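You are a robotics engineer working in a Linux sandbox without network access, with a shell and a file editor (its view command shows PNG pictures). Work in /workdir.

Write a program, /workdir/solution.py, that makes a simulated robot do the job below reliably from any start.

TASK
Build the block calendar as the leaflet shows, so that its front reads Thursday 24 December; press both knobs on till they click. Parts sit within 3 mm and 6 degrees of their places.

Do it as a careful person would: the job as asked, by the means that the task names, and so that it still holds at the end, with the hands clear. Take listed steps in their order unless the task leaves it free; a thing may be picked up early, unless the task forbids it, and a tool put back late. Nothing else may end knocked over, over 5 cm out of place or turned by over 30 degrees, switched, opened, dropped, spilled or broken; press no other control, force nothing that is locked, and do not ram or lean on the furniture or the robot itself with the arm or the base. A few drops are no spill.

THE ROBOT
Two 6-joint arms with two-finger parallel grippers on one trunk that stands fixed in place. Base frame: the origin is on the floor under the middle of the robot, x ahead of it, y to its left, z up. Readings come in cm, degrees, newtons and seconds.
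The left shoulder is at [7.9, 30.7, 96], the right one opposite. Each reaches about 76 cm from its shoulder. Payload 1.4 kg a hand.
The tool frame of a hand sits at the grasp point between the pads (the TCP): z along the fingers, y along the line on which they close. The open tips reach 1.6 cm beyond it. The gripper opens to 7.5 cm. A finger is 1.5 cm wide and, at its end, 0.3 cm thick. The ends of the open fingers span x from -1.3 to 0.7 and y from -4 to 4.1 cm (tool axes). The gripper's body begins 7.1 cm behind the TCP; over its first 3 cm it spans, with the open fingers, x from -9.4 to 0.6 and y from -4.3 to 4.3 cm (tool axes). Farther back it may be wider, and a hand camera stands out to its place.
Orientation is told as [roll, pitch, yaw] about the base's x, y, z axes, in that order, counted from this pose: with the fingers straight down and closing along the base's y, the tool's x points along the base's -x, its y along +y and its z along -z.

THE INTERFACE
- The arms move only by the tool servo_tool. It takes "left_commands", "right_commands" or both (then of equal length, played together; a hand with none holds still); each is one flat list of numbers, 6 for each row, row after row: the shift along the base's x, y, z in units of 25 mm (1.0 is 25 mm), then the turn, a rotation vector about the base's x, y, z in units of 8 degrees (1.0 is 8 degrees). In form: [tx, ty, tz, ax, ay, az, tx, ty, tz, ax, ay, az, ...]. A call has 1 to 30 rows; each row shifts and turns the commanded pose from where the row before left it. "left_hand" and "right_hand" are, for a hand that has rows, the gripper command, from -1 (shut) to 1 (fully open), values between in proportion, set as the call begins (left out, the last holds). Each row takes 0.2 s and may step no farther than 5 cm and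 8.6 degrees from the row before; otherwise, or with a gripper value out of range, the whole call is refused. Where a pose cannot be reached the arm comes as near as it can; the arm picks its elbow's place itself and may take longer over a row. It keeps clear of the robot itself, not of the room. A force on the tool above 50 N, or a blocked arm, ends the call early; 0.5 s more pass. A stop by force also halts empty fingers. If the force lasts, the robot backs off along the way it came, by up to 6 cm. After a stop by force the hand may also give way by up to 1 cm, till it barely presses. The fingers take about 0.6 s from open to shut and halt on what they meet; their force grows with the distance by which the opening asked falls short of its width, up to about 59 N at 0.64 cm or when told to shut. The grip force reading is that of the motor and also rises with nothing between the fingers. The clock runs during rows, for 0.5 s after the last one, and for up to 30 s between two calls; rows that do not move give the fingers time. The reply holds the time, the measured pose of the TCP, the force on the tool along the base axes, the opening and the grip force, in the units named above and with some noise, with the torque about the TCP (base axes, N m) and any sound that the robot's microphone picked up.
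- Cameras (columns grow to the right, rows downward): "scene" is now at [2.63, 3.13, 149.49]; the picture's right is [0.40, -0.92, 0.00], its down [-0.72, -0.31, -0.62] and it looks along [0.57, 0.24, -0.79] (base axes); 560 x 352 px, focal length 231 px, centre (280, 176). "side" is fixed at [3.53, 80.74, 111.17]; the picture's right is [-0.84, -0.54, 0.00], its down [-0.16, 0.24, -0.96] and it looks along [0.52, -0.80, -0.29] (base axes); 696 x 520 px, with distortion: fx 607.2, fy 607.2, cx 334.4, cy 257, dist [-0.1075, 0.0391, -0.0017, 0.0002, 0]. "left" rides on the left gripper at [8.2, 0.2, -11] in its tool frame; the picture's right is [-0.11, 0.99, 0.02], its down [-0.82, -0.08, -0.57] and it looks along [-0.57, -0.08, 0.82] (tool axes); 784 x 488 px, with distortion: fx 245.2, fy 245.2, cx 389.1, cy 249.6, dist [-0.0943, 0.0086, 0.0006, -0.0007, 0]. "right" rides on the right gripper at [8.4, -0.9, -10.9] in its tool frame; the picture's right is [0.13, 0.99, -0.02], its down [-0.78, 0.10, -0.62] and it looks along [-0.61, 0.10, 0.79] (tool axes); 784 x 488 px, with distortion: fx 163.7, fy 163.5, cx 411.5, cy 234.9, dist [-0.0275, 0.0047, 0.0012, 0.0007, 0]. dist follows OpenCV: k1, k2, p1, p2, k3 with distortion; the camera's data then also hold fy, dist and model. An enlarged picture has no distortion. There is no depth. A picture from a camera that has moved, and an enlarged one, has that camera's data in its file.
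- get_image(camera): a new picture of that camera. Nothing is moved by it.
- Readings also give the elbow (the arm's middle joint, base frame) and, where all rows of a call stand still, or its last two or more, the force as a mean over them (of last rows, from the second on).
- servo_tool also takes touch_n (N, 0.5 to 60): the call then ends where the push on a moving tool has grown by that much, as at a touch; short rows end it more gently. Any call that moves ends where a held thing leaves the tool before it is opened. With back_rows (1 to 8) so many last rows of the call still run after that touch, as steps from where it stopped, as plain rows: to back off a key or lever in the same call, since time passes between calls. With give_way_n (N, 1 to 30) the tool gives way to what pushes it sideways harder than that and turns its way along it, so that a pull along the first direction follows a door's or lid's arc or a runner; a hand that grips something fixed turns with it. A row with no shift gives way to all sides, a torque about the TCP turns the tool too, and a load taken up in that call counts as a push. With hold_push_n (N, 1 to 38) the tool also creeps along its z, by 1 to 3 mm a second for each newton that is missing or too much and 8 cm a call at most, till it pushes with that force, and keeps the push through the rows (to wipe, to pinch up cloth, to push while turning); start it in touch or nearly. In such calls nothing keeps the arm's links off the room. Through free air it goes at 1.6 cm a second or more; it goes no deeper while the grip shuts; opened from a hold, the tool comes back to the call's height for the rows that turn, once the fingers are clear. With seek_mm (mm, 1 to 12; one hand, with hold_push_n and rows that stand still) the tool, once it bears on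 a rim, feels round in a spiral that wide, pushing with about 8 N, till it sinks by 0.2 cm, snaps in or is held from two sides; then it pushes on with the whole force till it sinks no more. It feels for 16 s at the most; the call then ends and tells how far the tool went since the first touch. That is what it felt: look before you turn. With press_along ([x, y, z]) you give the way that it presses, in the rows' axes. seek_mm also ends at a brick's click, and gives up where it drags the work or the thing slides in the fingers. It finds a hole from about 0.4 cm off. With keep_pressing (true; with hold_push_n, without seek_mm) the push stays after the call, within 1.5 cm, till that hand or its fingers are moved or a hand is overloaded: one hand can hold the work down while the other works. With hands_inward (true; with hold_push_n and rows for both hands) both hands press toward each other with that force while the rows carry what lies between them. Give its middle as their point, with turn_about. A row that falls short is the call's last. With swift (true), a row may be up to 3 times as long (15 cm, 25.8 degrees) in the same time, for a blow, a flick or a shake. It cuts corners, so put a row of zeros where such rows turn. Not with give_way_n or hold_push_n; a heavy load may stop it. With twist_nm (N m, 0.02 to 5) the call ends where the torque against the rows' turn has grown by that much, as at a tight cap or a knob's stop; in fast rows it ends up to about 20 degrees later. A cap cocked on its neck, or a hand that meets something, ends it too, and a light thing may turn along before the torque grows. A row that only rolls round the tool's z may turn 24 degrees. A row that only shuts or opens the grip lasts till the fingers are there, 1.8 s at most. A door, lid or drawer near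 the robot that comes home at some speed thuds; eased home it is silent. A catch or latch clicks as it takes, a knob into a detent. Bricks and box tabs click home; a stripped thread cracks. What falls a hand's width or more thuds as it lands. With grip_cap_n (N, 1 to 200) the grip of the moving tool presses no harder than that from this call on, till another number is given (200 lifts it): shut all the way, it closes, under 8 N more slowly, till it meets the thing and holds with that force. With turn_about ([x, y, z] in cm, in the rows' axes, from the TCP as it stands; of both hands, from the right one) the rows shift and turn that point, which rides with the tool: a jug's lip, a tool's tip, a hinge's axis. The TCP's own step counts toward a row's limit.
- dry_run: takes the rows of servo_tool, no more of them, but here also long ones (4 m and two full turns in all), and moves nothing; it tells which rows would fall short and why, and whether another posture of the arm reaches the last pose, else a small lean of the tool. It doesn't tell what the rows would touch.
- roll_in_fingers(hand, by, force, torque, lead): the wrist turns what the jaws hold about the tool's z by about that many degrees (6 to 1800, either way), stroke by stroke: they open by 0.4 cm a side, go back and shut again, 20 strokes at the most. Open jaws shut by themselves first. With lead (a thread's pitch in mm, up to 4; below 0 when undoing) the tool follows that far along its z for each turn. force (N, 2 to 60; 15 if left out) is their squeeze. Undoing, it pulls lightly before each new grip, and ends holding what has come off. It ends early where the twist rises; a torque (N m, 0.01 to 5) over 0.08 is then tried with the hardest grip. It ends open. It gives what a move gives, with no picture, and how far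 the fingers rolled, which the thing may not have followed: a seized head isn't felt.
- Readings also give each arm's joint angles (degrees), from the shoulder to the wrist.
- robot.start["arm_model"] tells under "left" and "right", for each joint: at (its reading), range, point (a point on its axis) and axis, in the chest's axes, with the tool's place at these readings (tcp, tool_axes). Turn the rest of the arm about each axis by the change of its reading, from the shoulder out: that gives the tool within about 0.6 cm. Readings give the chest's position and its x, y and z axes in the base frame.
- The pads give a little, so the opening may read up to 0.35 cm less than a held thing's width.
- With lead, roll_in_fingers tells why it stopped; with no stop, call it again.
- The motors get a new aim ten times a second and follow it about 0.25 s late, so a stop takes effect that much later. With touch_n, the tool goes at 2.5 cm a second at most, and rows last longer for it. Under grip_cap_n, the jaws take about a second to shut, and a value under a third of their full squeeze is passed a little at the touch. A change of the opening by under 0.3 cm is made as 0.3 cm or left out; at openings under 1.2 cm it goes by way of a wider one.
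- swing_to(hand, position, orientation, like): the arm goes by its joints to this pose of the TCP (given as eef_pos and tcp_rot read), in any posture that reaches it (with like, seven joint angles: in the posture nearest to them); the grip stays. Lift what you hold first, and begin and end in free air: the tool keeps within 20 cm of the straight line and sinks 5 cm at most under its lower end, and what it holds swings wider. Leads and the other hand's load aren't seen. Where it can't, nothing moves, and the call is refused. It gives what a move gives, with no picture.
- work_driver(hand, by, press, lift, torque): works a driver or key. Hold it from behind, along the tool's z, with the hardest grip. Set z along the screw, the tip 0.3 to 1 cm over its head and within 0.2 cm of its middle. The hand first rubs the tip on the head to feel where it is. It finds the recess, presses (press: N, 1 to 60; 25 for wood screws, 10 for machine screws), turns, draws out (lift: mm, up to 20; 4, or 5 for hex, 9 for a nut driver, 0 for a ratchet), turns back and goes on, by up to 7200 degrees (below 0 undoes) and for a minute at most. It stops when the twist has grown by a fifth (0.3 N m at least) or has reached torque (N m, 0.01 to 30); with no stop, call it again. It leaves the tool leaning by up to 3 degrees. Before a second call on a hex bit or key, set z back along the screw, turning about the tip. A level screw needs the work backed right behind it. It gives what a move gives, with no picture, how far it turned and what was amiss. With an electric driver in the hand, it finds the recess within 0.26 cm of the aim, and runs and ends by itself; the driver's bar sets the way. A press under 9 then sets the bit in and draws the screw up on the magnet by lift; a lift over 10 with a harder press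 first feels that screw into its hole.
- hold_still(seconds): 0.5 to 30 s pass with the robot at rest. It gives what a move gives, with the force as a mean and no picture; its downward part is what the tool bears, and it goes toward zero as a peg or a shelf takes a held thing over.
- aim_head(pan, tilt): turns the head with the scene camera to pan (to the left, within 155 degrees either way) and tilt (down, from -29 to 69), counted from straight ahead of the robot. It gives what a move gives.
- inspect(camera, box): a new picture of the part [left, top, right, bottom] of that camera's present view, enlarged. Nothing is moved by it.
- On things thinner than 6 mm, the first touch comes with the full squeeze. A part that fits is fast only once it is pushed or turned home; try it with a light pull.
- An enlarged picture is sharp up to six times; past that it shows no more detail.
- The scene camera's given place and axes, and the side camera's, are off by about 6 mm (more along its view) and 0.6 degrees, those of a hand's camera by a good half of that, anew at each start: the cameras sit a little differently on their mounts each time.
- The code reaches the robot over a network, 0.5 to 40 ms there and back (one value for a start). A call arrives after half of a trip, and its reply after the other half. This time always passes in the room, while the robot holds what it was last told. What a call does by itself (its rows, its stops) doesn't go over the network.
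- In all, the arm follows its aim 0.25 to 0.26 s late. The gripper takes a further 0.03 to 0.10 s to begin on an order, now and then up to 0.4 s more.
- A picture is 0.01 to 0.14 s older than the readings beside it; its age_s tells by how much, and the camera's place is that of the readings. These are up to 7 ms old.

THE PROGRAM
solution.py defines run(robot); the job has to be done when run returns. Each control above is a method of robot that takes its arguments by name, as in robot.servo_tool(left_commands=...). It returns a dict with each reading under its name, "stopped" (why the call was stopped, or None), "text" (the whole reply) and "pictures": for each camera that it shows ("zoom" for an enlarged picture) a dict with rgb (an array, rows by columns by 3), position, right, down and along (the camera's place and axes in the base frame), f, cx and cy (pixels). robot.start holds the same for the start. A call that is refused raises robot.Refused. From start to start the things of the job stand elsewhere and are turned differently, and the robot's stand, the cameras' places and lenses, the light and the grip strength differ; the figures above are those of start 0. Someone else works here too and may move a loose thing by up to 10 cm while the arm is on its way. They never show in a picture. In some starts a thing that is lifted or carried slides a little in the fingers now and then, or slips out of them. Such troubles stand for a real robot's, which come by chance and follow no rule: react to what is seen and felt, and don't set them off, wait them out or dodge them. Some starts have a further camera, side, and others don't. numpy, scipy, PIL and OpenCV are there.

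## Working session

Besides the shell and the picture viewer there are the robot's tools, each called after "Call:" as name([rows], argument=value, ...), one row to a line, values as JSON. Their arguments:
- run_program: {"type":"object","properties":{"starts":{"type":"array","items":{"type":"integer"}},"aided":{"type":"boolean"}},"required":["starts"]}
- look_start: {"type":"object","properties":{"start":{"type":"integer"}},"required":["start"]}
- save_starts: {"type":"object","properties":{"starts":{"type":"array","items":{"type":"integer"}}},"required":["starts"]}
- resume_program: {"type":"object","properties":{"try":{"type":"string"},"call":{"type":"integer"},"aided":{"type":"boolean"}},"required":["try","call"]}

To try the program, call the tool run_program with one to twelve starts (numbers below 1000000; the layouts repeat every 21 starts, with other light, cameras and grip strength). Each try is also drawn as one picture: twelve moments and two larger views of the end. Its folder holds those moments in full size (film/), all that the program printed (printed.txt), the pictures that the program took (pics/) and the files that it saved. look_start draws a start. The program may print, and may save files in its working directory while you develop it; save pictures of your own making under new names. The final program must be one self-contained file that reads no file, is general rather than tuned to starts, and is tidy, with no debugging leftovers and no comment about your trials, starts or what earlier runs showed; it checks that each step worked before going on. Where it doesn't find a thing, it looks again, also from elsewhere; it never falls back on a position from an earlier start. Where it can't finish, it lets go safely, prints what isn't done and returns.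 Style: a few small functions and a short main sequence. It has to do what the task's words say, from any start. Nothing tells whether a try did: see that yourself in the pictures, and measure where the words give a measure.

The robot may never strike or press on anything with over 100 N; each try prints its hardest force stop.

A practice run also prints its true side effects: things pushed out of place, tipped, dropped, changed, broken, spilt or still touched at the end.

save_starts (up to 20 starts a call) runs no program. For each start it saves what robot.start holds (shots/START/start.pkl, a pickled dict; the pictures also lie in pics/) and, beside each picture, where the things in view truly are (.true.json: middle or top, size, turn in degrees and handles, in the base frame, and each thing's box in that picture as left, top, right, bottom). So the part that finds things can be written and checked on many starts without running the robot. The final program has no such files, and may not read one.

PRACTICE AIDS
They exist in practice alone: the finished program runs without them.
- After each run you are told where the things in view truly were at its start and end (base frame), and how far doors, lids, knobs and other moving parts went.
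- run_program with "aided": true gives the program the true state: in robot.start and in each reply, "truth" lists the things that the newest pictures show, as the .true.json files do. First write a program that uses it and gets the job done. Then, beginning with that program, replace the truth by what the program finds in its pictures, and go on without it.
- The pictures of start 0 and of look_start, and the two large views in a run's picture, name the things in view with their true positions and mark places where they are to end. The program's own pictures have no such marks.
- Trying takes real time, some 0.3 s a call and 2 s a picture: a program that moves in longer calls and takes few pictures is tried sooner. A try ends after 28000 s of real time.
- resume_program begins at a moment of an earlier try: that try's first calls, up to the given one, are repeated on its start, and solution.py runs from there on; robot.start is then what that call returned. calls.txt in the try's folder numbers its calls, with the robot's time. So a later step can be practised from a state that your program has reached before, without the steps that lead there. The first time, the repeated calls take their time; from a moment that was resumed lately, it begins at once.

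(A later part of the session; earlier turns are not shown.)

```bash
cd /workdir && grep -v "      v" runs/041_start30/log.txt | awk '/plan_part \[.weekday/,/neither/' | cut -c1-220 | head -16; n=$(grep -A1 "right arm does not reach" runs/041_start30/log.txt | grep -o "call [0-9]*" | cut -d' ' -f2); awk -v n=$n '$1>=n-8 && $1<=n+6' runs/041_start30/moves.txt; echo; awk '/SHIFT rail/,0' runs/041_start35/log.txt | grep -v " s \(knob\|month\|post hol\)" | grep -v "offset" | cut -c1-170 | sed -n 1,60p
```

```text
> plan_part ['weekday bar'] 0.5s at [ 38.49 -26.96  75.82] up [-0.  0.  1.] right q [ 16.  35. 110.  39.  96. -59.] tilt 7.0 home
> pick ['weekday bar'] call 546 t=521
> seat ['right'] call 558 t=531
Setback: the right arm does not reach
> free_hands [] call 561 t=536
> put_down ['right'] call 564 t=538
   lower -1.24 in 6 calls [-0.05  0.  ]
   in hand [ 0.18 -0.01  1.85] low -1.18
    recognise r weekday bar 1 NOT FOUND
> survey ['weekday bar'] call 579 t=547
    recognise s weekday bar 6 [25.42  3.22 75.82] up [-0. -0. -1.]
> plan_part ['weekday bar'] -> None
> drag ['weekday bar'] call 605 t=559
Setback: neither hand gets at the weekday bar
> plan_part ['weekday bar'] -> None
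> drag ['weekday bar'] call 624 t=568
554 r 1 p [ 38.42 -26.73  77.6 ] F [-2.5 -0.4  1. ] lead [ 0.   0.6 -0.4  0.  -0.2  0.3] w 3.71
555 r 1 p [ 38.6  -26.64  77.62] F [-1.2 -0.5 -0.4] lead [ 0.1 -0.3  0.1 -0.3  0.4  0.3] w 3.71
556 r 2 p [ 38.62 -26.69  77.59] F [-2.1  0.1  0.9] lead [ 0.1 -0.1  0.1 -0.1  0.1  0. ] w 2.09
557 r 8 p [ 38.68 -26.66  82.02] F [-1.6  0.8 -2.2] lead [-0.2 -1.1 -0.3  0.4 -0.1 -0.2] w 2.09
559 r 13 p [27.66 -3.13 90.17] F [-4.8 -6.7 -0.9] lead [ 0.3  0.8 -0.3 -0.1  0.2  0.3] w 2.09
560 r 5 p [32.33 -2.08 90.74] F [-0.1  0.4  0. ] lead [-0.1  0.9 -0.4  0.5  0.4 -0.4] w 2.09
561 r 2 p [32.29 -2.   90.73] F [-1.5 -2.3 -0.4] lead [-0.1 -0.   0.1  0.  -0.   0.2] w 4.07
564 r 2 p [32.25 -1.88 90.75] F [-3.9 -4.4 -1.8] lead [-0.2  0.1 -0.1  0.2  0.   0. ] w 1.08
565 r 13 p [ 32.54 -24.38  82.11] F [-2.1 -0.4  1.3] lead [-0.4  1.   0.2 -0.2 -0.5 -0.1] w 0.0

SHIFT rail
      v637 r rail        True m0.85 sh0.93 chi0 [-0.    0.01 -0.01] [-0.   0.   0.1]
      v637 r weekday bar False m0.07 sh0.23 chi0 [0.01 0.02 0.02] [-0.   0.2 -0.1]
      v637 r post        False m0.33 sh0.34 chi7 [ 0.49 -0.24 -0.18] [-0.5 -1.5 -2. ]
      v637 r post        False m0.57 sh0.38 chi4 [ 0.51 -0.1   0.05] [ 0.3 -0.7 -0.3]
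      v637 r red cube    False m0.18 sh0.25 chi3 [ 0.37 -0.3  -0.15] [ 0.7  0.3 -0.6]
      v637 r green cube  False m0.45 sh0.46 chi22 [-0.44  0.99  0.42] [-1.  -0.1 -1.1]
Setback: the rail and its place are not both in sight
> free_hands [] call 637 t=571
> put_down ['right'] call 641 t=575
      v643 r rail        True m0.82 sh0.93 chi0 [-0.    0.01 -0.01] [-0.  0.  0.]
   lower 0.04 in 5 calls [0.24 0.14]
   in hand [0.1  0.   1.21] low 0.08
      v653 r rail        True m0.82 sh0.81 chi3 [0.18 0.35 0.2 ] [-0.4  0.2 -0. ]
> survey ['rail'] call 653 t=586
      v655 s plinth      False m0.54 sh0.61 chi28 [-4.02  0.44 -0.29] [0.  4.  6.5]
      v655 s post        False m0.71 sh0.90 chi2 [-0.57  0.55 -0.31] [ 1.2 -4.2 -3.6]
      v655 s post        False m0.69 sh0.51 chi24 [-2.69  2.54 -1.48] [ 2.5 -2.4 -5.7]
      v655 s red cube    False m0.66 sh0.62 chi2 [-0.34 -0.55  0.31] [ 1.1 -2.8 -6. ]
      v655 s green cube  False m0.64 sh0.67 chi5 [-1.76  0.51 -0.33] [ 2.6 -5.2 -4.6]
      v656 s rail        True m0.93 sh1.00 chi1 [-0.03 -0.19  0.14] [-0.  -0.1 -0. ]
      v669 s plinth      True m0.92 sh0.60 chi7 [ 1.2  -0.82  0.54] [  0.   -7.8 -12.6]
    recognise s plinth 6 [31.83  7.93 76.12] up [0. 0. 1.]
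> plan_part ['rail'] 0.4s at [ 49.21 -26.75  75.57] up [-0. -0.  1.] right q [ 4. 58. 67. 55. 90.  4.] tilt 0.0 home
> pick ['rail'] call 679 t=598
      v682 r rail        True m0.86 sh0.85 chi0 [ 0.04  0.11 -0.03] [0.  0.1 0. ]
      v686 r rail        True m0.84 sh0.86 chi0 [ 0.06 -0.06 -0.04] [ 0.1 -0.   0.1]
      v688 r rail        True m0.83 sh0.93 chi1 [-0.01  0.03  0.08] [-0.   0.  -0.1]
      v692 r rail        True m0.80 sh0.84 chi1 [-0.01  0.1   0.02] [-0.3 -0.2  0. ]
> seat ['right'] call 692 t=609
      v694 r rail        True m0.80 sh0.83 chi0 [-0.    0.01 -0.02] [0.1 0.  0.1]
Setback: the rail and its place are not both in sight
> free_hands [] call 694 t=615
> put_down ['right'] call 698 t=619
      v701 r rail        True m0.83 sh0.84 chi0 [-0.    0.01  0.  ] [ 0.1 -0.2 -0.2]
   lower 0.03 in 5 calls [ 0.13 -0.06]
   in hand [ 0.09 -0.    1.34] low 0.09
      v711 r rail        True m0.86 sh0.85 chi4 [-0.02  0.28 -0.11] [-0.1  0.   0.1]
> survey ['rail'] call 711 t=632
      v713 s plinth      True m0.95 sh0.60 chi0 [0.   0.   0.04] [ 0.  -0.1 -0. ]
      v713 s weekday bar True m0.92 sh0.71 chi0 [-0.   -0.02  0.02] [0.1 0.1 0.1]
      v713 s post        True m0.91 sh0.90 chi0 [-0.02 -0.03 -0.03] [-0.1 -0.3 -0.2]
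      v713 s post        True m0.93 sh0.73 chi0 [ 0.01 -0.02  0.  ] [0.3 0.3 0.1]
      v713 s red cube    True m0.96 sh0.83 chi0 [ 0.   -0.    0.03] [ 0.2  0.1 -0.2]
      v713 s green cube  True m0.95 sh0.79 chi0 [ 0.02 -0.   -0.04] [-0.2 -0.5 -0.1]
      v714 s rail        True m0.91 sh1.00 chi1 [-0.07 -0.17  0.09] [-0.  -0.2 -0.1]
> plan_part ['rail'] 0.5s at [ 38.77 -38.59  75.62] up [ 0. -0.  1.] right q [-16.  39. 104.  38.  90.  13.] tilt 0.0 home
> pick ['rail'] call 728 t=641
      v731 r rail        True m0.85 sh0.89 chi0 [ 0.1   0.01 -0.01] [0.  0.1 0. ]
      v733 r rail        True m0.83 sh0.86 chi2 [ 0.11 -0.03 -0.01] [-0.1  0.1 -0.1]
      v736 r rail        True m0.83 sh0.90 chi0 [-0.    0.05 -0.03] [-0.2 -0.  -0.1]
      v743 r rail        True m0.83 sh0.82 chi0 [ 0.01 -0.04 -0.05] [-0.  -0.2  0. ]
> seat ['right'] call 743 t=652
      v746 r rail        True m0.79 sh0.82 chi0 [-0.   -0.01 -0.01] [-0.2  0.2  0.1]
Setback: the rail and its place are not both in sight
> free_hands [] call 746 t=660
> put_down ['right'] call 750 t=664
      v753 r rail        True m0.83 sh0.82 chi0 [-0.    0.01 -0.  ] [ 0.  -0.1 -0. ]
   lower 0.03 in 5 calls [ 0.08 -0.1 ]
   in hand [ 0.16 -0.    1.3 ] low 0.12
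```

View /workdir/runs/041_start30/film.png

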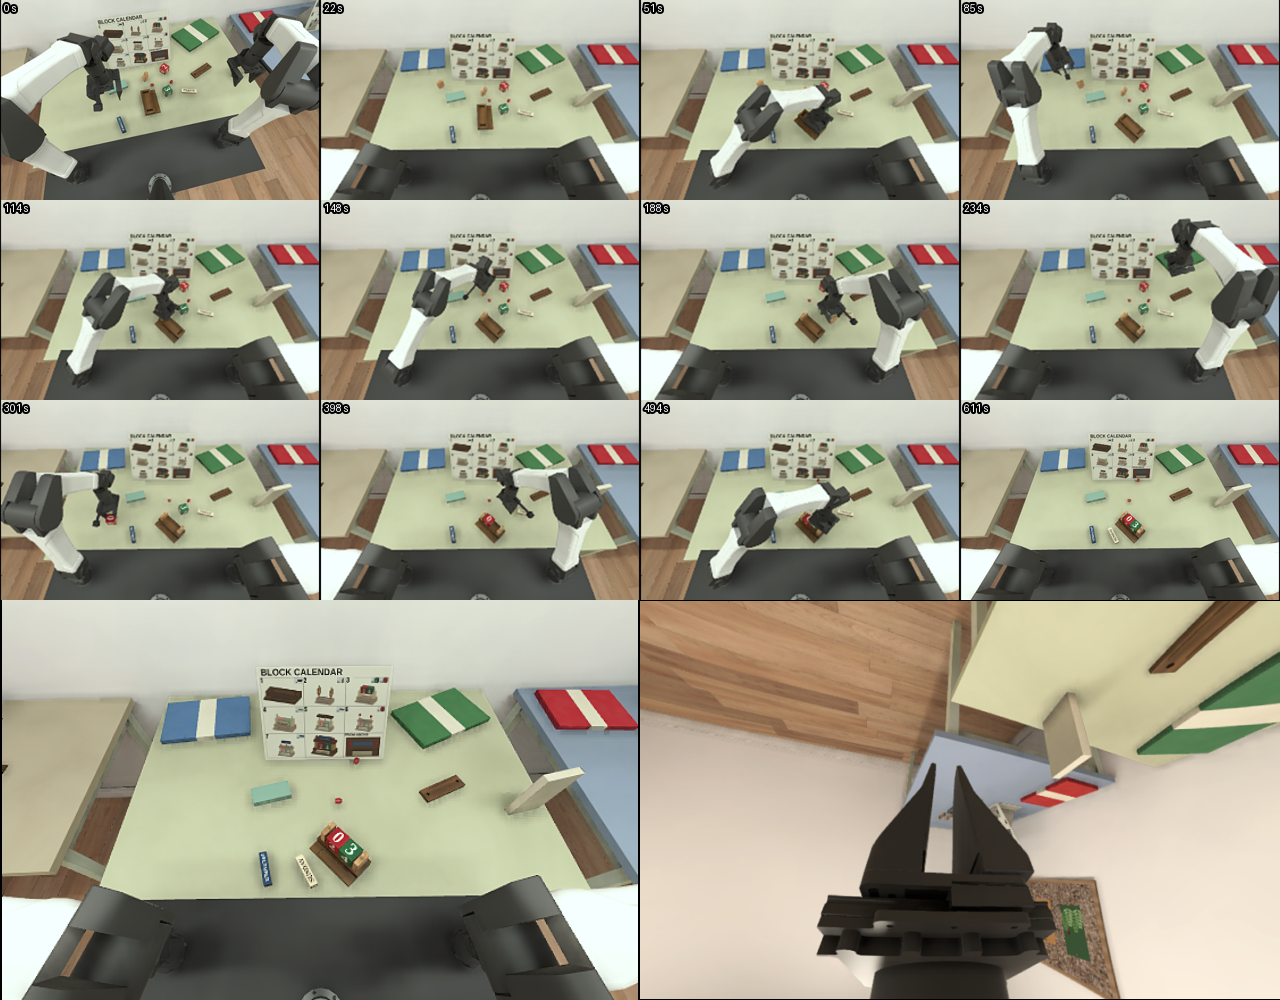

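```bash
cd /workdir && ls && wc -l src/*.py
```

```text
build.py
data
ed.py
exp
mont.py
pics
plot.py
runs
shots
solution.py
src
src_025
src_028
src_032
src_038
src_039
start0
tab.py
tmp
   69 src/a_geom.py
   54 src/b_kin.py
  118 src/c_shapes.py
  194 src/d_parts.py
  160 src/e_fit.py
   95 src/f_state.py
  179 src/g_arm.py
  232 src/h_bench.py
  226 src/i_survey.py
  238 src/j_plan.py
  190 src/k_act.py
  121 src/l_main.py
 1876 total
```

```bash
cd /workdir && cat src/a_geom.py src/b_kin.py src/c_shapes.py src/d_parts.py
```

```text
import collections
import contextlib
import dataclasses
import functools
import itertools

import cv2
import numpy as np
from scipy import ndimage
from scipy.linalg import block_diag
from scipy.spatial import ConvexHull, KDTree
from scipy.spatial.transform import Rotation

X, Y, Z = np.eye(3)
rad = np.radians


# ---------------------------------------------------------------- poses (4 x 4, in cm and radians)

def pose(shift=(0, 0, 0), turn=(0, 0, 0)):
    """Poses from shifts and rotation vectors; both may be stacks."""
    shift, turn = np.broadcast_arrays(np.asarray(shift, float), np.asarray(turn, float))
    out = np.zeros(shift.shape[:-1] + (4, 4))
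    out[..., :3, :3] = Rotation.from_rotvec(turn.reshape(-1, 3).copy()).as_matrix().reshape(shift.shape + (3,))
    out[..., :3, 3] = shift
    out[..., 3, 3] = 1
    return out


inv = np.linalg.inv


def apply(T, points):
    return points @ np.swapaxes(T[..., :3, :3], -1, -2) + T[..., None, :3, 3]


def gap(a, b):
    """Shift and rotation vector, in the outer axes, that take pose a to pose b."""
    turn = Rotation.from_matrix(b[..., :3, :3] @ np.swapaxes(a[..., :3, :3], -1, -2)).as_rotvec()
    return np.concatenate([b[..., :3, 3] - a[..., :3, 3], turn], -1)


def moved(T, step):
    """The inverse of gap: pose T, shifted and turned about its own origin."""
    step = np.asarray(step, float)
    out = pose(turn=step[..., 3:]) @ T
    out[..., :3, 3] = T[..., :3, 3] + step[..., :3]
    return out


def above(T, height):
    return pose(np.multiply.outer(height, Z)) @ T


def norm(v):
    return np.linalg.norm(v, axis=-1)


def unit(v):
    return v / np.maximum(norm(v), 1e-9)[..., None]


def dot(a, b):
    return (a * b).sum(-1)


def angle(a, b, axis):
    """Signed angle from a to b about the axis."""
    return np.arctan2(dot(np.cross(a, b), axis), dot(a, b) - dot(a, axis) * dot(b, axis))
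# ---------------------------------------------------------------- kinematics

JOINTS = [0, 1, 3, 4, 5, 6]


class Chain:
    """One arm: a turntable, three parallel hinges and a two-axis wrist."""

    def __init__(self, model, chest):
        self.rest = rad(model["at"])[JOINTS]
        self.limits = rad(model["range"])[JOINTS]
        self.points = np.array(model["point"])[JOINTS] + chest
        self.axes = unit(np.array(model["axis"])[JOINTS])
        turn = Rotation.from_matrix(np.transpose(model["tool_axes"])).as_rotvec()
        self.tool = pose(np.add(model["tcp"], chest), turn)
        self.wrist = self.points[4] + self.axes[4] * dot(self.points[5] - self.points[4], self.axes[4])
        self.out = np.cross(self.axes[1], Z)

    def links(self, q):
        """How each link has moved from the rest posture."""
        T, links = np.eye(4), []
        for j, (point, axis) in enumerate(zip(self.points, self.axes)):
            T = T @ pose(point, (q - self.rest)[..., j, None] * axis) @ pose(-point)
            links.append(T)
        return links

    def forward(self, q):
        return self.links(q)[-1] @ self.tool

    def inverse(self, T, zeros=np.zeros(6)):
        """Joint readings for tool poses, and the least room to a joint's end (below 0: out of reach)."""
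        base, shoulder, elbow, hinge = self.points[:4]
        across = self.axes[1]
        change = T @ inv(self.tool)
        R = change[..., :3, :3]
        wrist = R @ self.wrist + change[..., :3, 3] - base
        swing = angle(self.out, wrist, self.axes[0])
        back = pose(turn=-swing[..., None] * self.axes[0])[..., :3, :3]
        R, wrist = back @ R, (back @ wrist[..., None])[..., 0] + base
        pitch = angle(self.axes[5], R @ self.axes[5], across)
        tilt = pose(turn=pitch[..., None] * across)[..., :3, :3]
        span = wrist + tilt @ (hinge - self.wrist) - shoulder
        upper, fore, length = norm(elbow - shoulder), norm(hinge - elbow), norm(span)
        bend = np.arccos(np.clip((length ** 2 - upper ** 2 - fore ** 2) / (2 * upper * fore), -1, 1))
        lift = angle(elbow - shoulder, span, across) - np.arctan2(fore * np.sin(bend), upper + fore * np.cos(bend))
        fold = bend - angle(elbow - shoulder, hinge - elbow, across)
        R = np.swapaxes(tilt, -1, -2) @ R
        yaw = angle(self.axes[5], R @ self.axes[5], self.axes[4])
        roll = angle(self.axes[4] @ R, self.axes[4], self.axes[5])
        q = self.rest - zeros + np.stack([swing, lift, fold, pitch - lift - fold, yaw, roll], -1)
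        middle = self.limits.mean(1)
        q = (q - middle + np.pi) % (2 * np.pi) - np.pi + middle
        room = np.minimum(q - self.limits[:, 0], self.limits[:, 1] - q).min(-1)
        return q, np.minimum(room, bend - zeros[2] - rad(14))
# ---------------------------------------------------------------- shapes

class Solid:
    """The convex hull of some points."""

    def __init__(self, corners):
        self.corners = np.asarray(corners, float)
        planes = np.unique(ConvexHull(self.corners).equations.round(6), axis=0)
        self.normals, self.offsets = planes[:, :3], planes[:, 3]

    def distance(self, points):
        return (points @ self.normals.T + self.offsets).max(-1)

    def hides(self, points, eye, margin):
        """Whether the solid, grown by the margin, lies between each point and the eye."""
        start = points @ self.normals.T + self.offsets - margin
        rate = (eye - points) @ self.normals.T + 1e-12
        enter = np.where(rate < 0, -start / rate, 0).max(-1)
        leave = np.where(rate > 0, -start / rate, 1).min(-1)
        return enter < leave

    def outline(self, eye, count=60):
        """Points of the silhouette, and its direction there."""
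        rays = self.corners - eye
        sight = unit(rays.mean(0))
        across = unit(np.cross(sight, (0.1, 0.2, 1)))
        flat = rays @ np.stack([across, np.cross(sight, across)], 1) / (rays @ sight)[:, None]
        loop = ConvexHull(flat).vertices
        loop = np.append(loop, loop[0])
        way = np.append(0, np.cumsum(norm(np.diff(flat[loop], axis=0))))
        at = (np.arange(count) + 0.5) / count * way[-1]
        step = np.searchsorted(way, at) - 1
        a, b = self.corners[loop[step]], self.corners[loop[step + 1]]
        return a + ((at - way[step]) / np.diff(way)[step])[:, None] * (b - a), unit(b - a)


def box(x, y, z):
    """Each side is a range, or a length that lies evenly about zero."""
    return Solid(list(itertools.product(*[(-s / 2, s / 2) if np.isscalar(s) else s for s in (x, y, z)])))


def circle(count):
    turns = np.arange(count) * 2 * np.pi / count
    return np.stack([np.cos(turns), np.sin(turns), 0 * turns], -1)


def turned(*profile):
    """A solid of revolution about z, from radii and heights."""
    return Solid(np.concatenate([radius * circle(36) + height * Z for radius, height in profile]))


def dotted(a, b, spacing):
    count = max(int(norm(b - a) / spacing), 1)
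    return a + (np.arange(count)[:, None] + 0.5) / count * (b - a)


class Shape:
    """A part at its nominal size: the room that it takes and the edges that a camera sees of it."""

    def __init__(self, boxes=(), bevel=0.0, rounded=()):
        self.bevel, self.rounded = bevel, rounded
        self.solids = [*boxes, *rounded]
        self.corners = np.concatenate([solid.corners for solid in self.solids])
        self.size = np.ptp(self.corners, axis=0)
        self.spacing = 0.1 + self.size.max() / 70
        self.edges = np.concatenate([np.zeros((0, 4, 3))] + [self.box_edges(solid) for solid in boxes])
        self.marks, self.lettering = np.zeros((0, 3, 3)), None

    def distance(self, points):
        return np.min([solid.distance(points) for solid in self.solids], axis=0)

    def box_edges(self, solid):
        """Points on the box's free edges, each with the edge's direction and its two faces' normals."""
        found = []
        for a, b in itertools.combinations(solid.corners, 2):
            if np.count_nonzero(a - b) == 1:
                first, second = np.diag(np.sign(a - solid.corners.mean(0)))[a == b]
                points = dotted(a, b, self.spacing)
                beside = [self.distance(points + side * (first - second)) for side in (-0.02, 0.02)]
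                found += [(p, unit(b - a), first, second) for p in points[np.min(beside, axis=0) > 0]]
        return np.array(found)

    def mark(self, points, tangents, normal):
        """Adds a line on a face or just under it."""
        self.marks = np.concatenate([self.marks, np.stack(np.broadcast_arrays(points, tangents, normal), 1)])

    def hole(self, middle, radius, normal, count=16):
        self.mark(middle + radius * circle(count), np.cross(Z, circle(count)), normal)

    def pocket(self, middle, length, width):
        corners = middle + np.array([(-1, -1, 0), (1, -1, 0), (1, 1, 0), (-1, 1, 0)]) * (length / 2, width / 2, 0)
        for a, b in zip(corners, np.roll(corners, 1, 0)):
            self.mark(dotted(a, b, self.spacing), unit(b - a), Z)

    def lines(self, eye):
        """What faces the eye: points, their lines' directions and their weights."""
        points, tangents, first, second = np.swapaxes(self.edges, 0, 1)
        sight = unit(eye - points)
        facing = np.stack([dot(sight, first), dot(sight, second)])
        crease = facing.min(0) > 0
        out = unit(np.cross(tangents, sight))
        out = np.where(crease[:, None], unit(first + second), out * np.sign(dot(out, first + second))[:, None])
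        shown = (facing.max(0) > 0) & ~(crease & (facing.min(0) < 0.04)) & ~self.hides(points, eye, -0.01)
        points = points + self.bevel * (out - first - second)
        sets = [(points[shown], tangents[shown], np.where(crease[shown], 0.5, 1.0))]
        points, tangents, normals = np.swapaxes(self.marks, 0, 1)
        shown = (dot(unit(eye - points), normals) > 0.3) & ~self.hides(points + 0.15 * normals, eye, 0)
        sets.append((points[shown], tangents[shown], np.full(shown.sum(), 0.4)))
        for solid in self.rounded:
            points, tangents = solid.outline(eye)
            shown = ~self.hides(points, eye, -0.02)
            sets.append((points[shown], tangents[shown], np.full(shown.sum(), 0.8)))
        return [np.concatenate(column) for column in zip(*sets)]

    def hides(self, points, eye, margin):
        return np.any([solid.hides(points, eye, margin) for solid in self.solids], axis=0)


# ---------------------------------------------------------------- the kit, at its nominal size
# A part's axes are those of the finished calendar: x to the reader's right, y to the back, z up.

POST_X, ROW_Y = 5.43, 1.41
UPRIGHT, FACE_DOWN, UPSIDE_DOWN, FACE_UP = ROLLS = pose(turn=np.outer(range(4), X) * np.pi / 2)
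ON_END = pose(turn=np.outer((-1, 1), Y) * np.pi / 2)
SIDES = np.concatenate([ROLLS, ON_END])


def spins(count):
    return pose(turn=np.outer(range(count), Z) * 2 * np.pi / count)


def plinth_shape():
    shape = Shape([box(14.04, (-1.24, 4.06), 2.58), box(14.04, (-4.06, -1.24), (-1.29, -0.52))])
    shape.pocket((-POST_X, ROW_Y, 1.29), 1.28, 3.26)
    shape.pocket((POST_X, ROW_Y, 1.29), 1.28, 3.26)
    shape.pocket((0, ROW_Y, 1.29), 8.93, 4.68)
    shape.pocket((0, -2.73, -0.52), 8.82, 2.22)
    return shape


def post_shape():
    pin = turned((0.4, 1.2), (0.4, 3.82), (0.24, 3.98))
    return Shape([box(1.4, 4.2, (-2.55, 1.76)), box(1, 3, (-3.96, -2.55))], 0.11, [pin])


def rail_shape():
    ridges = [box(8.4, (y - 0.155, y + 0.155), (0.465, 0.725)) for y in (-1.28, 1.28)]
    shape = Shape([box(13.64, 4.2, (-0.725, 0.465)), *ridges])
    for x in (-POST_X, POST_X):
        shape.hole((x, 0, 0.465), 0.48, Z)
        shape.hole((x, 0, -0.725), 0.48, -Z)
    return shape


def knob_shape():
    shape = Shape(rounded=[turned((0.72, -1.04), (0.85, -0.58), (0.82, 0.46), (0.49, 0.88), (0.01, 1.06))])
    shape.hole((0, 0, -0.94), 0.43, -Z, 32)
    return shape


def holder_shape():
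    shape = Shape([box(11.1, 5.3, 2.06)])
    for x in (-2.78, 2.78):
        shape.pocket((x, 0, 1.03), 1.28, 3.26)
    return shape


# The print on the faces as bitmaps: 16 rows of 16 for a figure, 8 rows of 96 for a word.
GLYPHS = {
    "0": "018007e00e700e700e701e781e781e781e781e781e780e700e700e7007e00000",
    "1": "008003c00fc00bc003c003c003c003c003c003c003c003c003c003c007e00ff0",
    "2": "01000fe00870087000780070007000e000e001c0030006000c001ff81ff80000",
    "3": "00000fe008f008700070007000e003c001f0007000780038107818701fe00000",
    "4": "0070007000f001f001f00370067004700c7018701ff81ff81ff8007000700070",
    "5": "0fe00ff00ff008000800080008000fe00070007800380038187818701fe00780",
    "6": "00c003f006300e100e001e001fc01ff01c701c781c381e380e380e7007e00000",
    "7": "08001ff81ff0183010300060006000c000c001c0018003800300070006000000",
    "8": "000007e00e700e701e780e700e7007e00e701e701c381c381c380e700ff00000",
    "DECEMBER":
        "0000000000000000000000001fe1ee1fc7f9e0f3d8fd1fc00e39c0380700f1f39c701c700e39c4700720b973dc721c70"
        "0e39cc7007309e738e721fc00e39c13827088c718e709ce01fe1ee0fc7d9c0f3fc7b9e38000000000000000000000000",
    "FRIDAY":
        "006f83cc01e1e400783e1c00001c11e3c1c1c780781e1800001c01e1c1c1c1c09c0f3000001c41e3c1c1c1c19e07e000"
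        "001f41ff01c1c1c3cf03c000001c01e781c1c1c20703c000001c01e1c1c1c3840383c000003c00e0e3c3dc0c02c1c000",
    "NOVEMBER":
        "0000000000000000000000001e0c773e1ffcf03ffc7f1fe00789c38e11847878c6380e300dc9c1c621c85cb8cc380e30"
        "0cf9c1c741f84f38e73f0ee00439c383c1824638c3300e700e107f0183fc6219f63f0f38000000000000000000000000",
    "OCTOBER":
        "0000000000000000000000000f3c1c37ff8e387bc7fc7fc01c0e781038bc1c71c70078e01c0e700038381e7f879078e0"
        "1c0e700038381e79e7907f801c0e7810383c1c70e70079c00f1c1c30780e3879e7fe78f0000000000000000000000000",
    "SATURDAY":
        "0000000000000000000000000cc0e13f9e19e61fe01c1c30180170181c18c30e383e0e201f0138181c18c30e1c270740"
        "03c238181c18ee0e1c7f838010641c180c10c70e1883838018cc0e3c07f1e39e7181c380000000000000000000000000",
    "SEPTEMBER":
        "0000000000000000000000000f9fe7e7fefe381cfe3f8fe0189c273c62e03c3ce7384e701f1e873860e43e5cfe390e70"
        "03dc87e060e4379ce3390fe010dc270060e1331ce3b84e701f1fe700f0ff303cfe3fce38000000000000000000000000",
    "SUNDAY":
        "00fe3e0ef819f3000e07838001821c0c3e1870f01f03830003c01c0c3f1870703781c60001fc1c0427d870782380fc00"
        "003f1c0421f870787fc0780000071c0c20f8707081e0700003060e18203870e180e0700001f803e07800f301c1818c00",
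    "THURSDAY":
        "0000000000000000000000001dedc3de1dee0ec7b00e1e301185c38e08e398071c160e2001c1e78e08e71f870e2707c0"
        "01c1c38e08ee03e70c6f838001c1c38e18e710671c41c38003c1e7c7e0f3bf8ff881ebc0000000000000000000000000",
}
FACES = np.array([(X, Z), (X, Y), (-X, Z), (X, -Y), (Y, Z), (-Y, Z)])       # the right and the up of each face's print

Lettering = collections.namedtuple("Lettering", "points normals turns inks")


def strokes(bitmaps):
    """The bitmaps without their grain and without broad glare."""
    soft = ndimage.gaussian_filter(bitmaps, (0.6, 0.8), axes=(-2, -1))
    return soft - ndimage.gaussian_filter(soft, 1.7, axes=(-2, -1))


def lettered(size, ink, words):
    """A block with light (1) or dark (-1) print on its front, top, back, bottom, right and left."""
    shape, words = Shape([box(*size)], 0.105), words.split()
    rows, columns, height, width = (16, 16, 3.2, 3.2) if words[0].isdigit() else (8, 96, 1.2, 7.6)
    v, u = np.meshgrid(height * (0.5 - (np.arange(rows) + 0.5) / rows),
                       width * ((np.arange(columns) + 0.5) / columns - 0.5), indexing="ij")
    normals = np.cross(FACES[:len(words), 0], FACES[:len(words), 1])
    points = np.stack([u, v], -1) @ FACES[:len(words), None] + normals[:, None, None] * size / 2
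    bits = np.unpackbits(np.frombuffer(bytes.fromhex("".join(GLYPHS[word] for word in words)), np.uint8))
    turns = np.array([T for T in (spins(4)[:, None] @ SIDES).reshape(-1, 4, 4) if np.allclose(abs(T[:3, :3]) @ size, size)])
    inks = ink * np.float32(bits)[KDTree(points.reshape(-1, 3)).query(apply(inv(turns)[:, None, None], points))[1]]
    shape.lettering = Lettering(points, normals, turns, strokes(inks))
    return shape


@dataclasses.dataclass
class Kind:
    name: str
    shape: Shape
    colour: tuple               # how much redder, bluer and brighter than the table it is, as logarithms
    grips: list                 # the line on which the fingers close, the point between them, the width, the risk
    depth: float                # how far beyond the TCP that point is held
    rests: np.ndarray           # how it may be put on the table
    homes: tuple = ()           # its places on the plinth
    entry: float = 0.0          # how far above its place it meets the parts that guide it
    symmetry: int = 1           # how many turns about z look the same
    leans: tuple = ()           # turns out of a rest (axis times degrees) from which it drops back into it
    tumbles: tuple = ()         # further turns in which it may lie after a fall
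    home_lean: float = 0.0      # a forward lean at its place that keeps the rear finger off the cubes
    aside: float = 0.0          # how far to the right of its place it has most room to come down
    clicks: bool = False


def kit():
    """The kinds of parts in the leaflet's order."""
    middle = np.zeros(3)
    cube = dict(grips=[(axis, middle, 4.2, 0) for axis in (Y, X, Z)], depth=2.1, rests=SIDES,
                leans=[degrees * axis for axis in (X, Y) for degrees in (15, 27)])
    bar = dict(grips=[(axis, x * X, 2.0, abs(x) / 5) for axis in (Y, Z) for x in (0, -2.8, 2.8)], depth=1.85,
               rests=ROLLS, leans=[28 * X], entry=0.35)
    post = [(Y, (x, 0, 0.6), 4.2, abs(x)) for x in (0, -0.3, 0.3)] + [(X, 0.6 * Z, 1.4, 0)]
    post += [(axis, 3.1 * Z, 0.8, 1.5) for axis in circle(12)[:6]]
    rail = [(Y, (x, 0, z), 4.2, abs(x) / 5 + risk) for x in (0, -5, 5) for z, risk in ((0.08, 0), (-0.25, 0.3))]
    rail += [(Z, (x, 0, -0.13), 1.19, 2) for x in (-5.5, 5.5)]
    knob = [(Y, middle, 1.67, 0), (Z, middle, 2.1, 0)]
    knob += [(unit(2 * Y + Z), -0.1 * Z, 2.03, 5), (unit(Y + 2 * Z), -0.1 * Z, 2.25, 5)]
    return [
        Kind("plinth", plinth_shape(), (0.27, -0.17, -0.9),
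             [(Y, (x, ROW_Y, 0.6), 5.3, abs(x) / 5) for x in (0, -3, 3)], 1.0, ROLLS[:1]),
        Kind("post", post_shape(), (0.2, -0.31, -0.4), post, 1.0, np.array([UPRIGHT, *ON_END]),
             [(-POST_X, ROW_Y, 3.86), (POST_X, ROW_Y, 3.86)], entry=1.4, symmetry=2, tumbles=[90 * X]),
        Kind("red cube", lettered((4.2, 4.2, 4.2), 1, "2 0 7 1 8 6"), (0.95, 0.14, -1.1),
             homes=[(-2.19, ROW_Y, 3.1)], entry=0.3, aside=0.4, **cube),
        Kind("green cube", lettered((4.2, 4.2, 4.2), 1, "4 3 1 0 2 5"), (-0.5, -0.2, -0.6),
             homes=[(2.19, ROW_Y, 3.1)], entry=4.5, aside=0.18, **cube),
        Kind("weekday bar", lettered((8.44, 2, 2), -1, "THURSDAY FRIDAY SATURDAY SUNDAY"), (0, 0, -0.1),
             homes=[(0, -2.72, 0.11)], home_lean=12, **bar),
        Kind("rail", rail_shape(), (0.3, -0.15, -0.9), rail, 1.25, np.array([UPRIGHT, UPSIDE_DOWN, *ON_END]),
             [(0, ROW_Y, 6.36)], entry=2.2, symmetry=2, tumbles=[90 * X]),
        Kind("knob", knob_shape(), (0.9, 0.14, -1.1), knob, 1.2, np.array([UPRIGHT, *ON_END, FACE_UP, FACE_DOWN]),
             [(-POST_X, ROW_Y, 7.88), (POST_X, ROW_Y, 7.88)], entry=1.0, symmetry=24, leans=[8 * Y, 15 * Y],
             tumbles=[128 * X, 159 * X], clicks=True),
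        Kind("month bar", lettered((8.44, 2, 2), 1, "DECEMBER SEPTEMBER OCTOBER NOVEMBER"), (-0.2, 0.33, -0.7),
             homes=[(0, ROW_Y, 7.83)], **bar),
    ]


def holder():
    """It lies among the parts, but does not belong to the calendar."""
    return Kind("post holder", holder_shape(), (-0.24, 0.02, -0.2), [], 0, ROLLS)


# ---------------------------------------------------------------- the hand, in tool axes

# Sections of a finger from its tip back: z, the x of its slanted edge, its thickness.
FINGER = [(1.6, -0.46, 0.29), (0.26, -1.62, 0.52), (-1.2, -2.9, 0.79), (-3, -4.8, 1.5), (-4.3, -6.6, 2.0),
          (-5.4, -9.4, 2.45), (-6.7, -9.4, 2.45)]


def finger(sections, side, opening, count=2):
    return [(x, side * (opening / 2 + y), z)
            for z, back, thick in sections for x in np.linspace(back, 0.65, count) for y in (0, thick)]


def hand_solids(opening):
    """The two fingertips, then the rest of the hand."""
    fingers = [Solid(finger(sections, side, opening)) for sections in (FINGER[:3], FINGER[2:]) for side in (-1, 1)]
    return fingers + [box((-9.4, 0.7), max(8.6, opening + 5), (-8.8, -6)), box((-7.5, -1.4), 6, (-30, -8.8))]


def hand_balls(opening):
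    """Middles and radii of balls that cover the hand and its camera."""
    balls = [(*point, 0) for side in (-1, 1) for point in finger(FINGER, side, opening, 3)]
    balls += [(x, y, -7.4, 1.3) for x in (-7.6, -4, -0.5) for y in (-3, 0, 3)]
    balls += [(-4.4, 0, -11, 4), (-4.4, 0, -16.6, 6.5), (1.5, 0, -12, 0.8), (5, 0, -12, 0.8), (8.4, 0, -11.6, 2)]
    return np.array(balls)[:, :3], np.array(balls)[:, 3]
```

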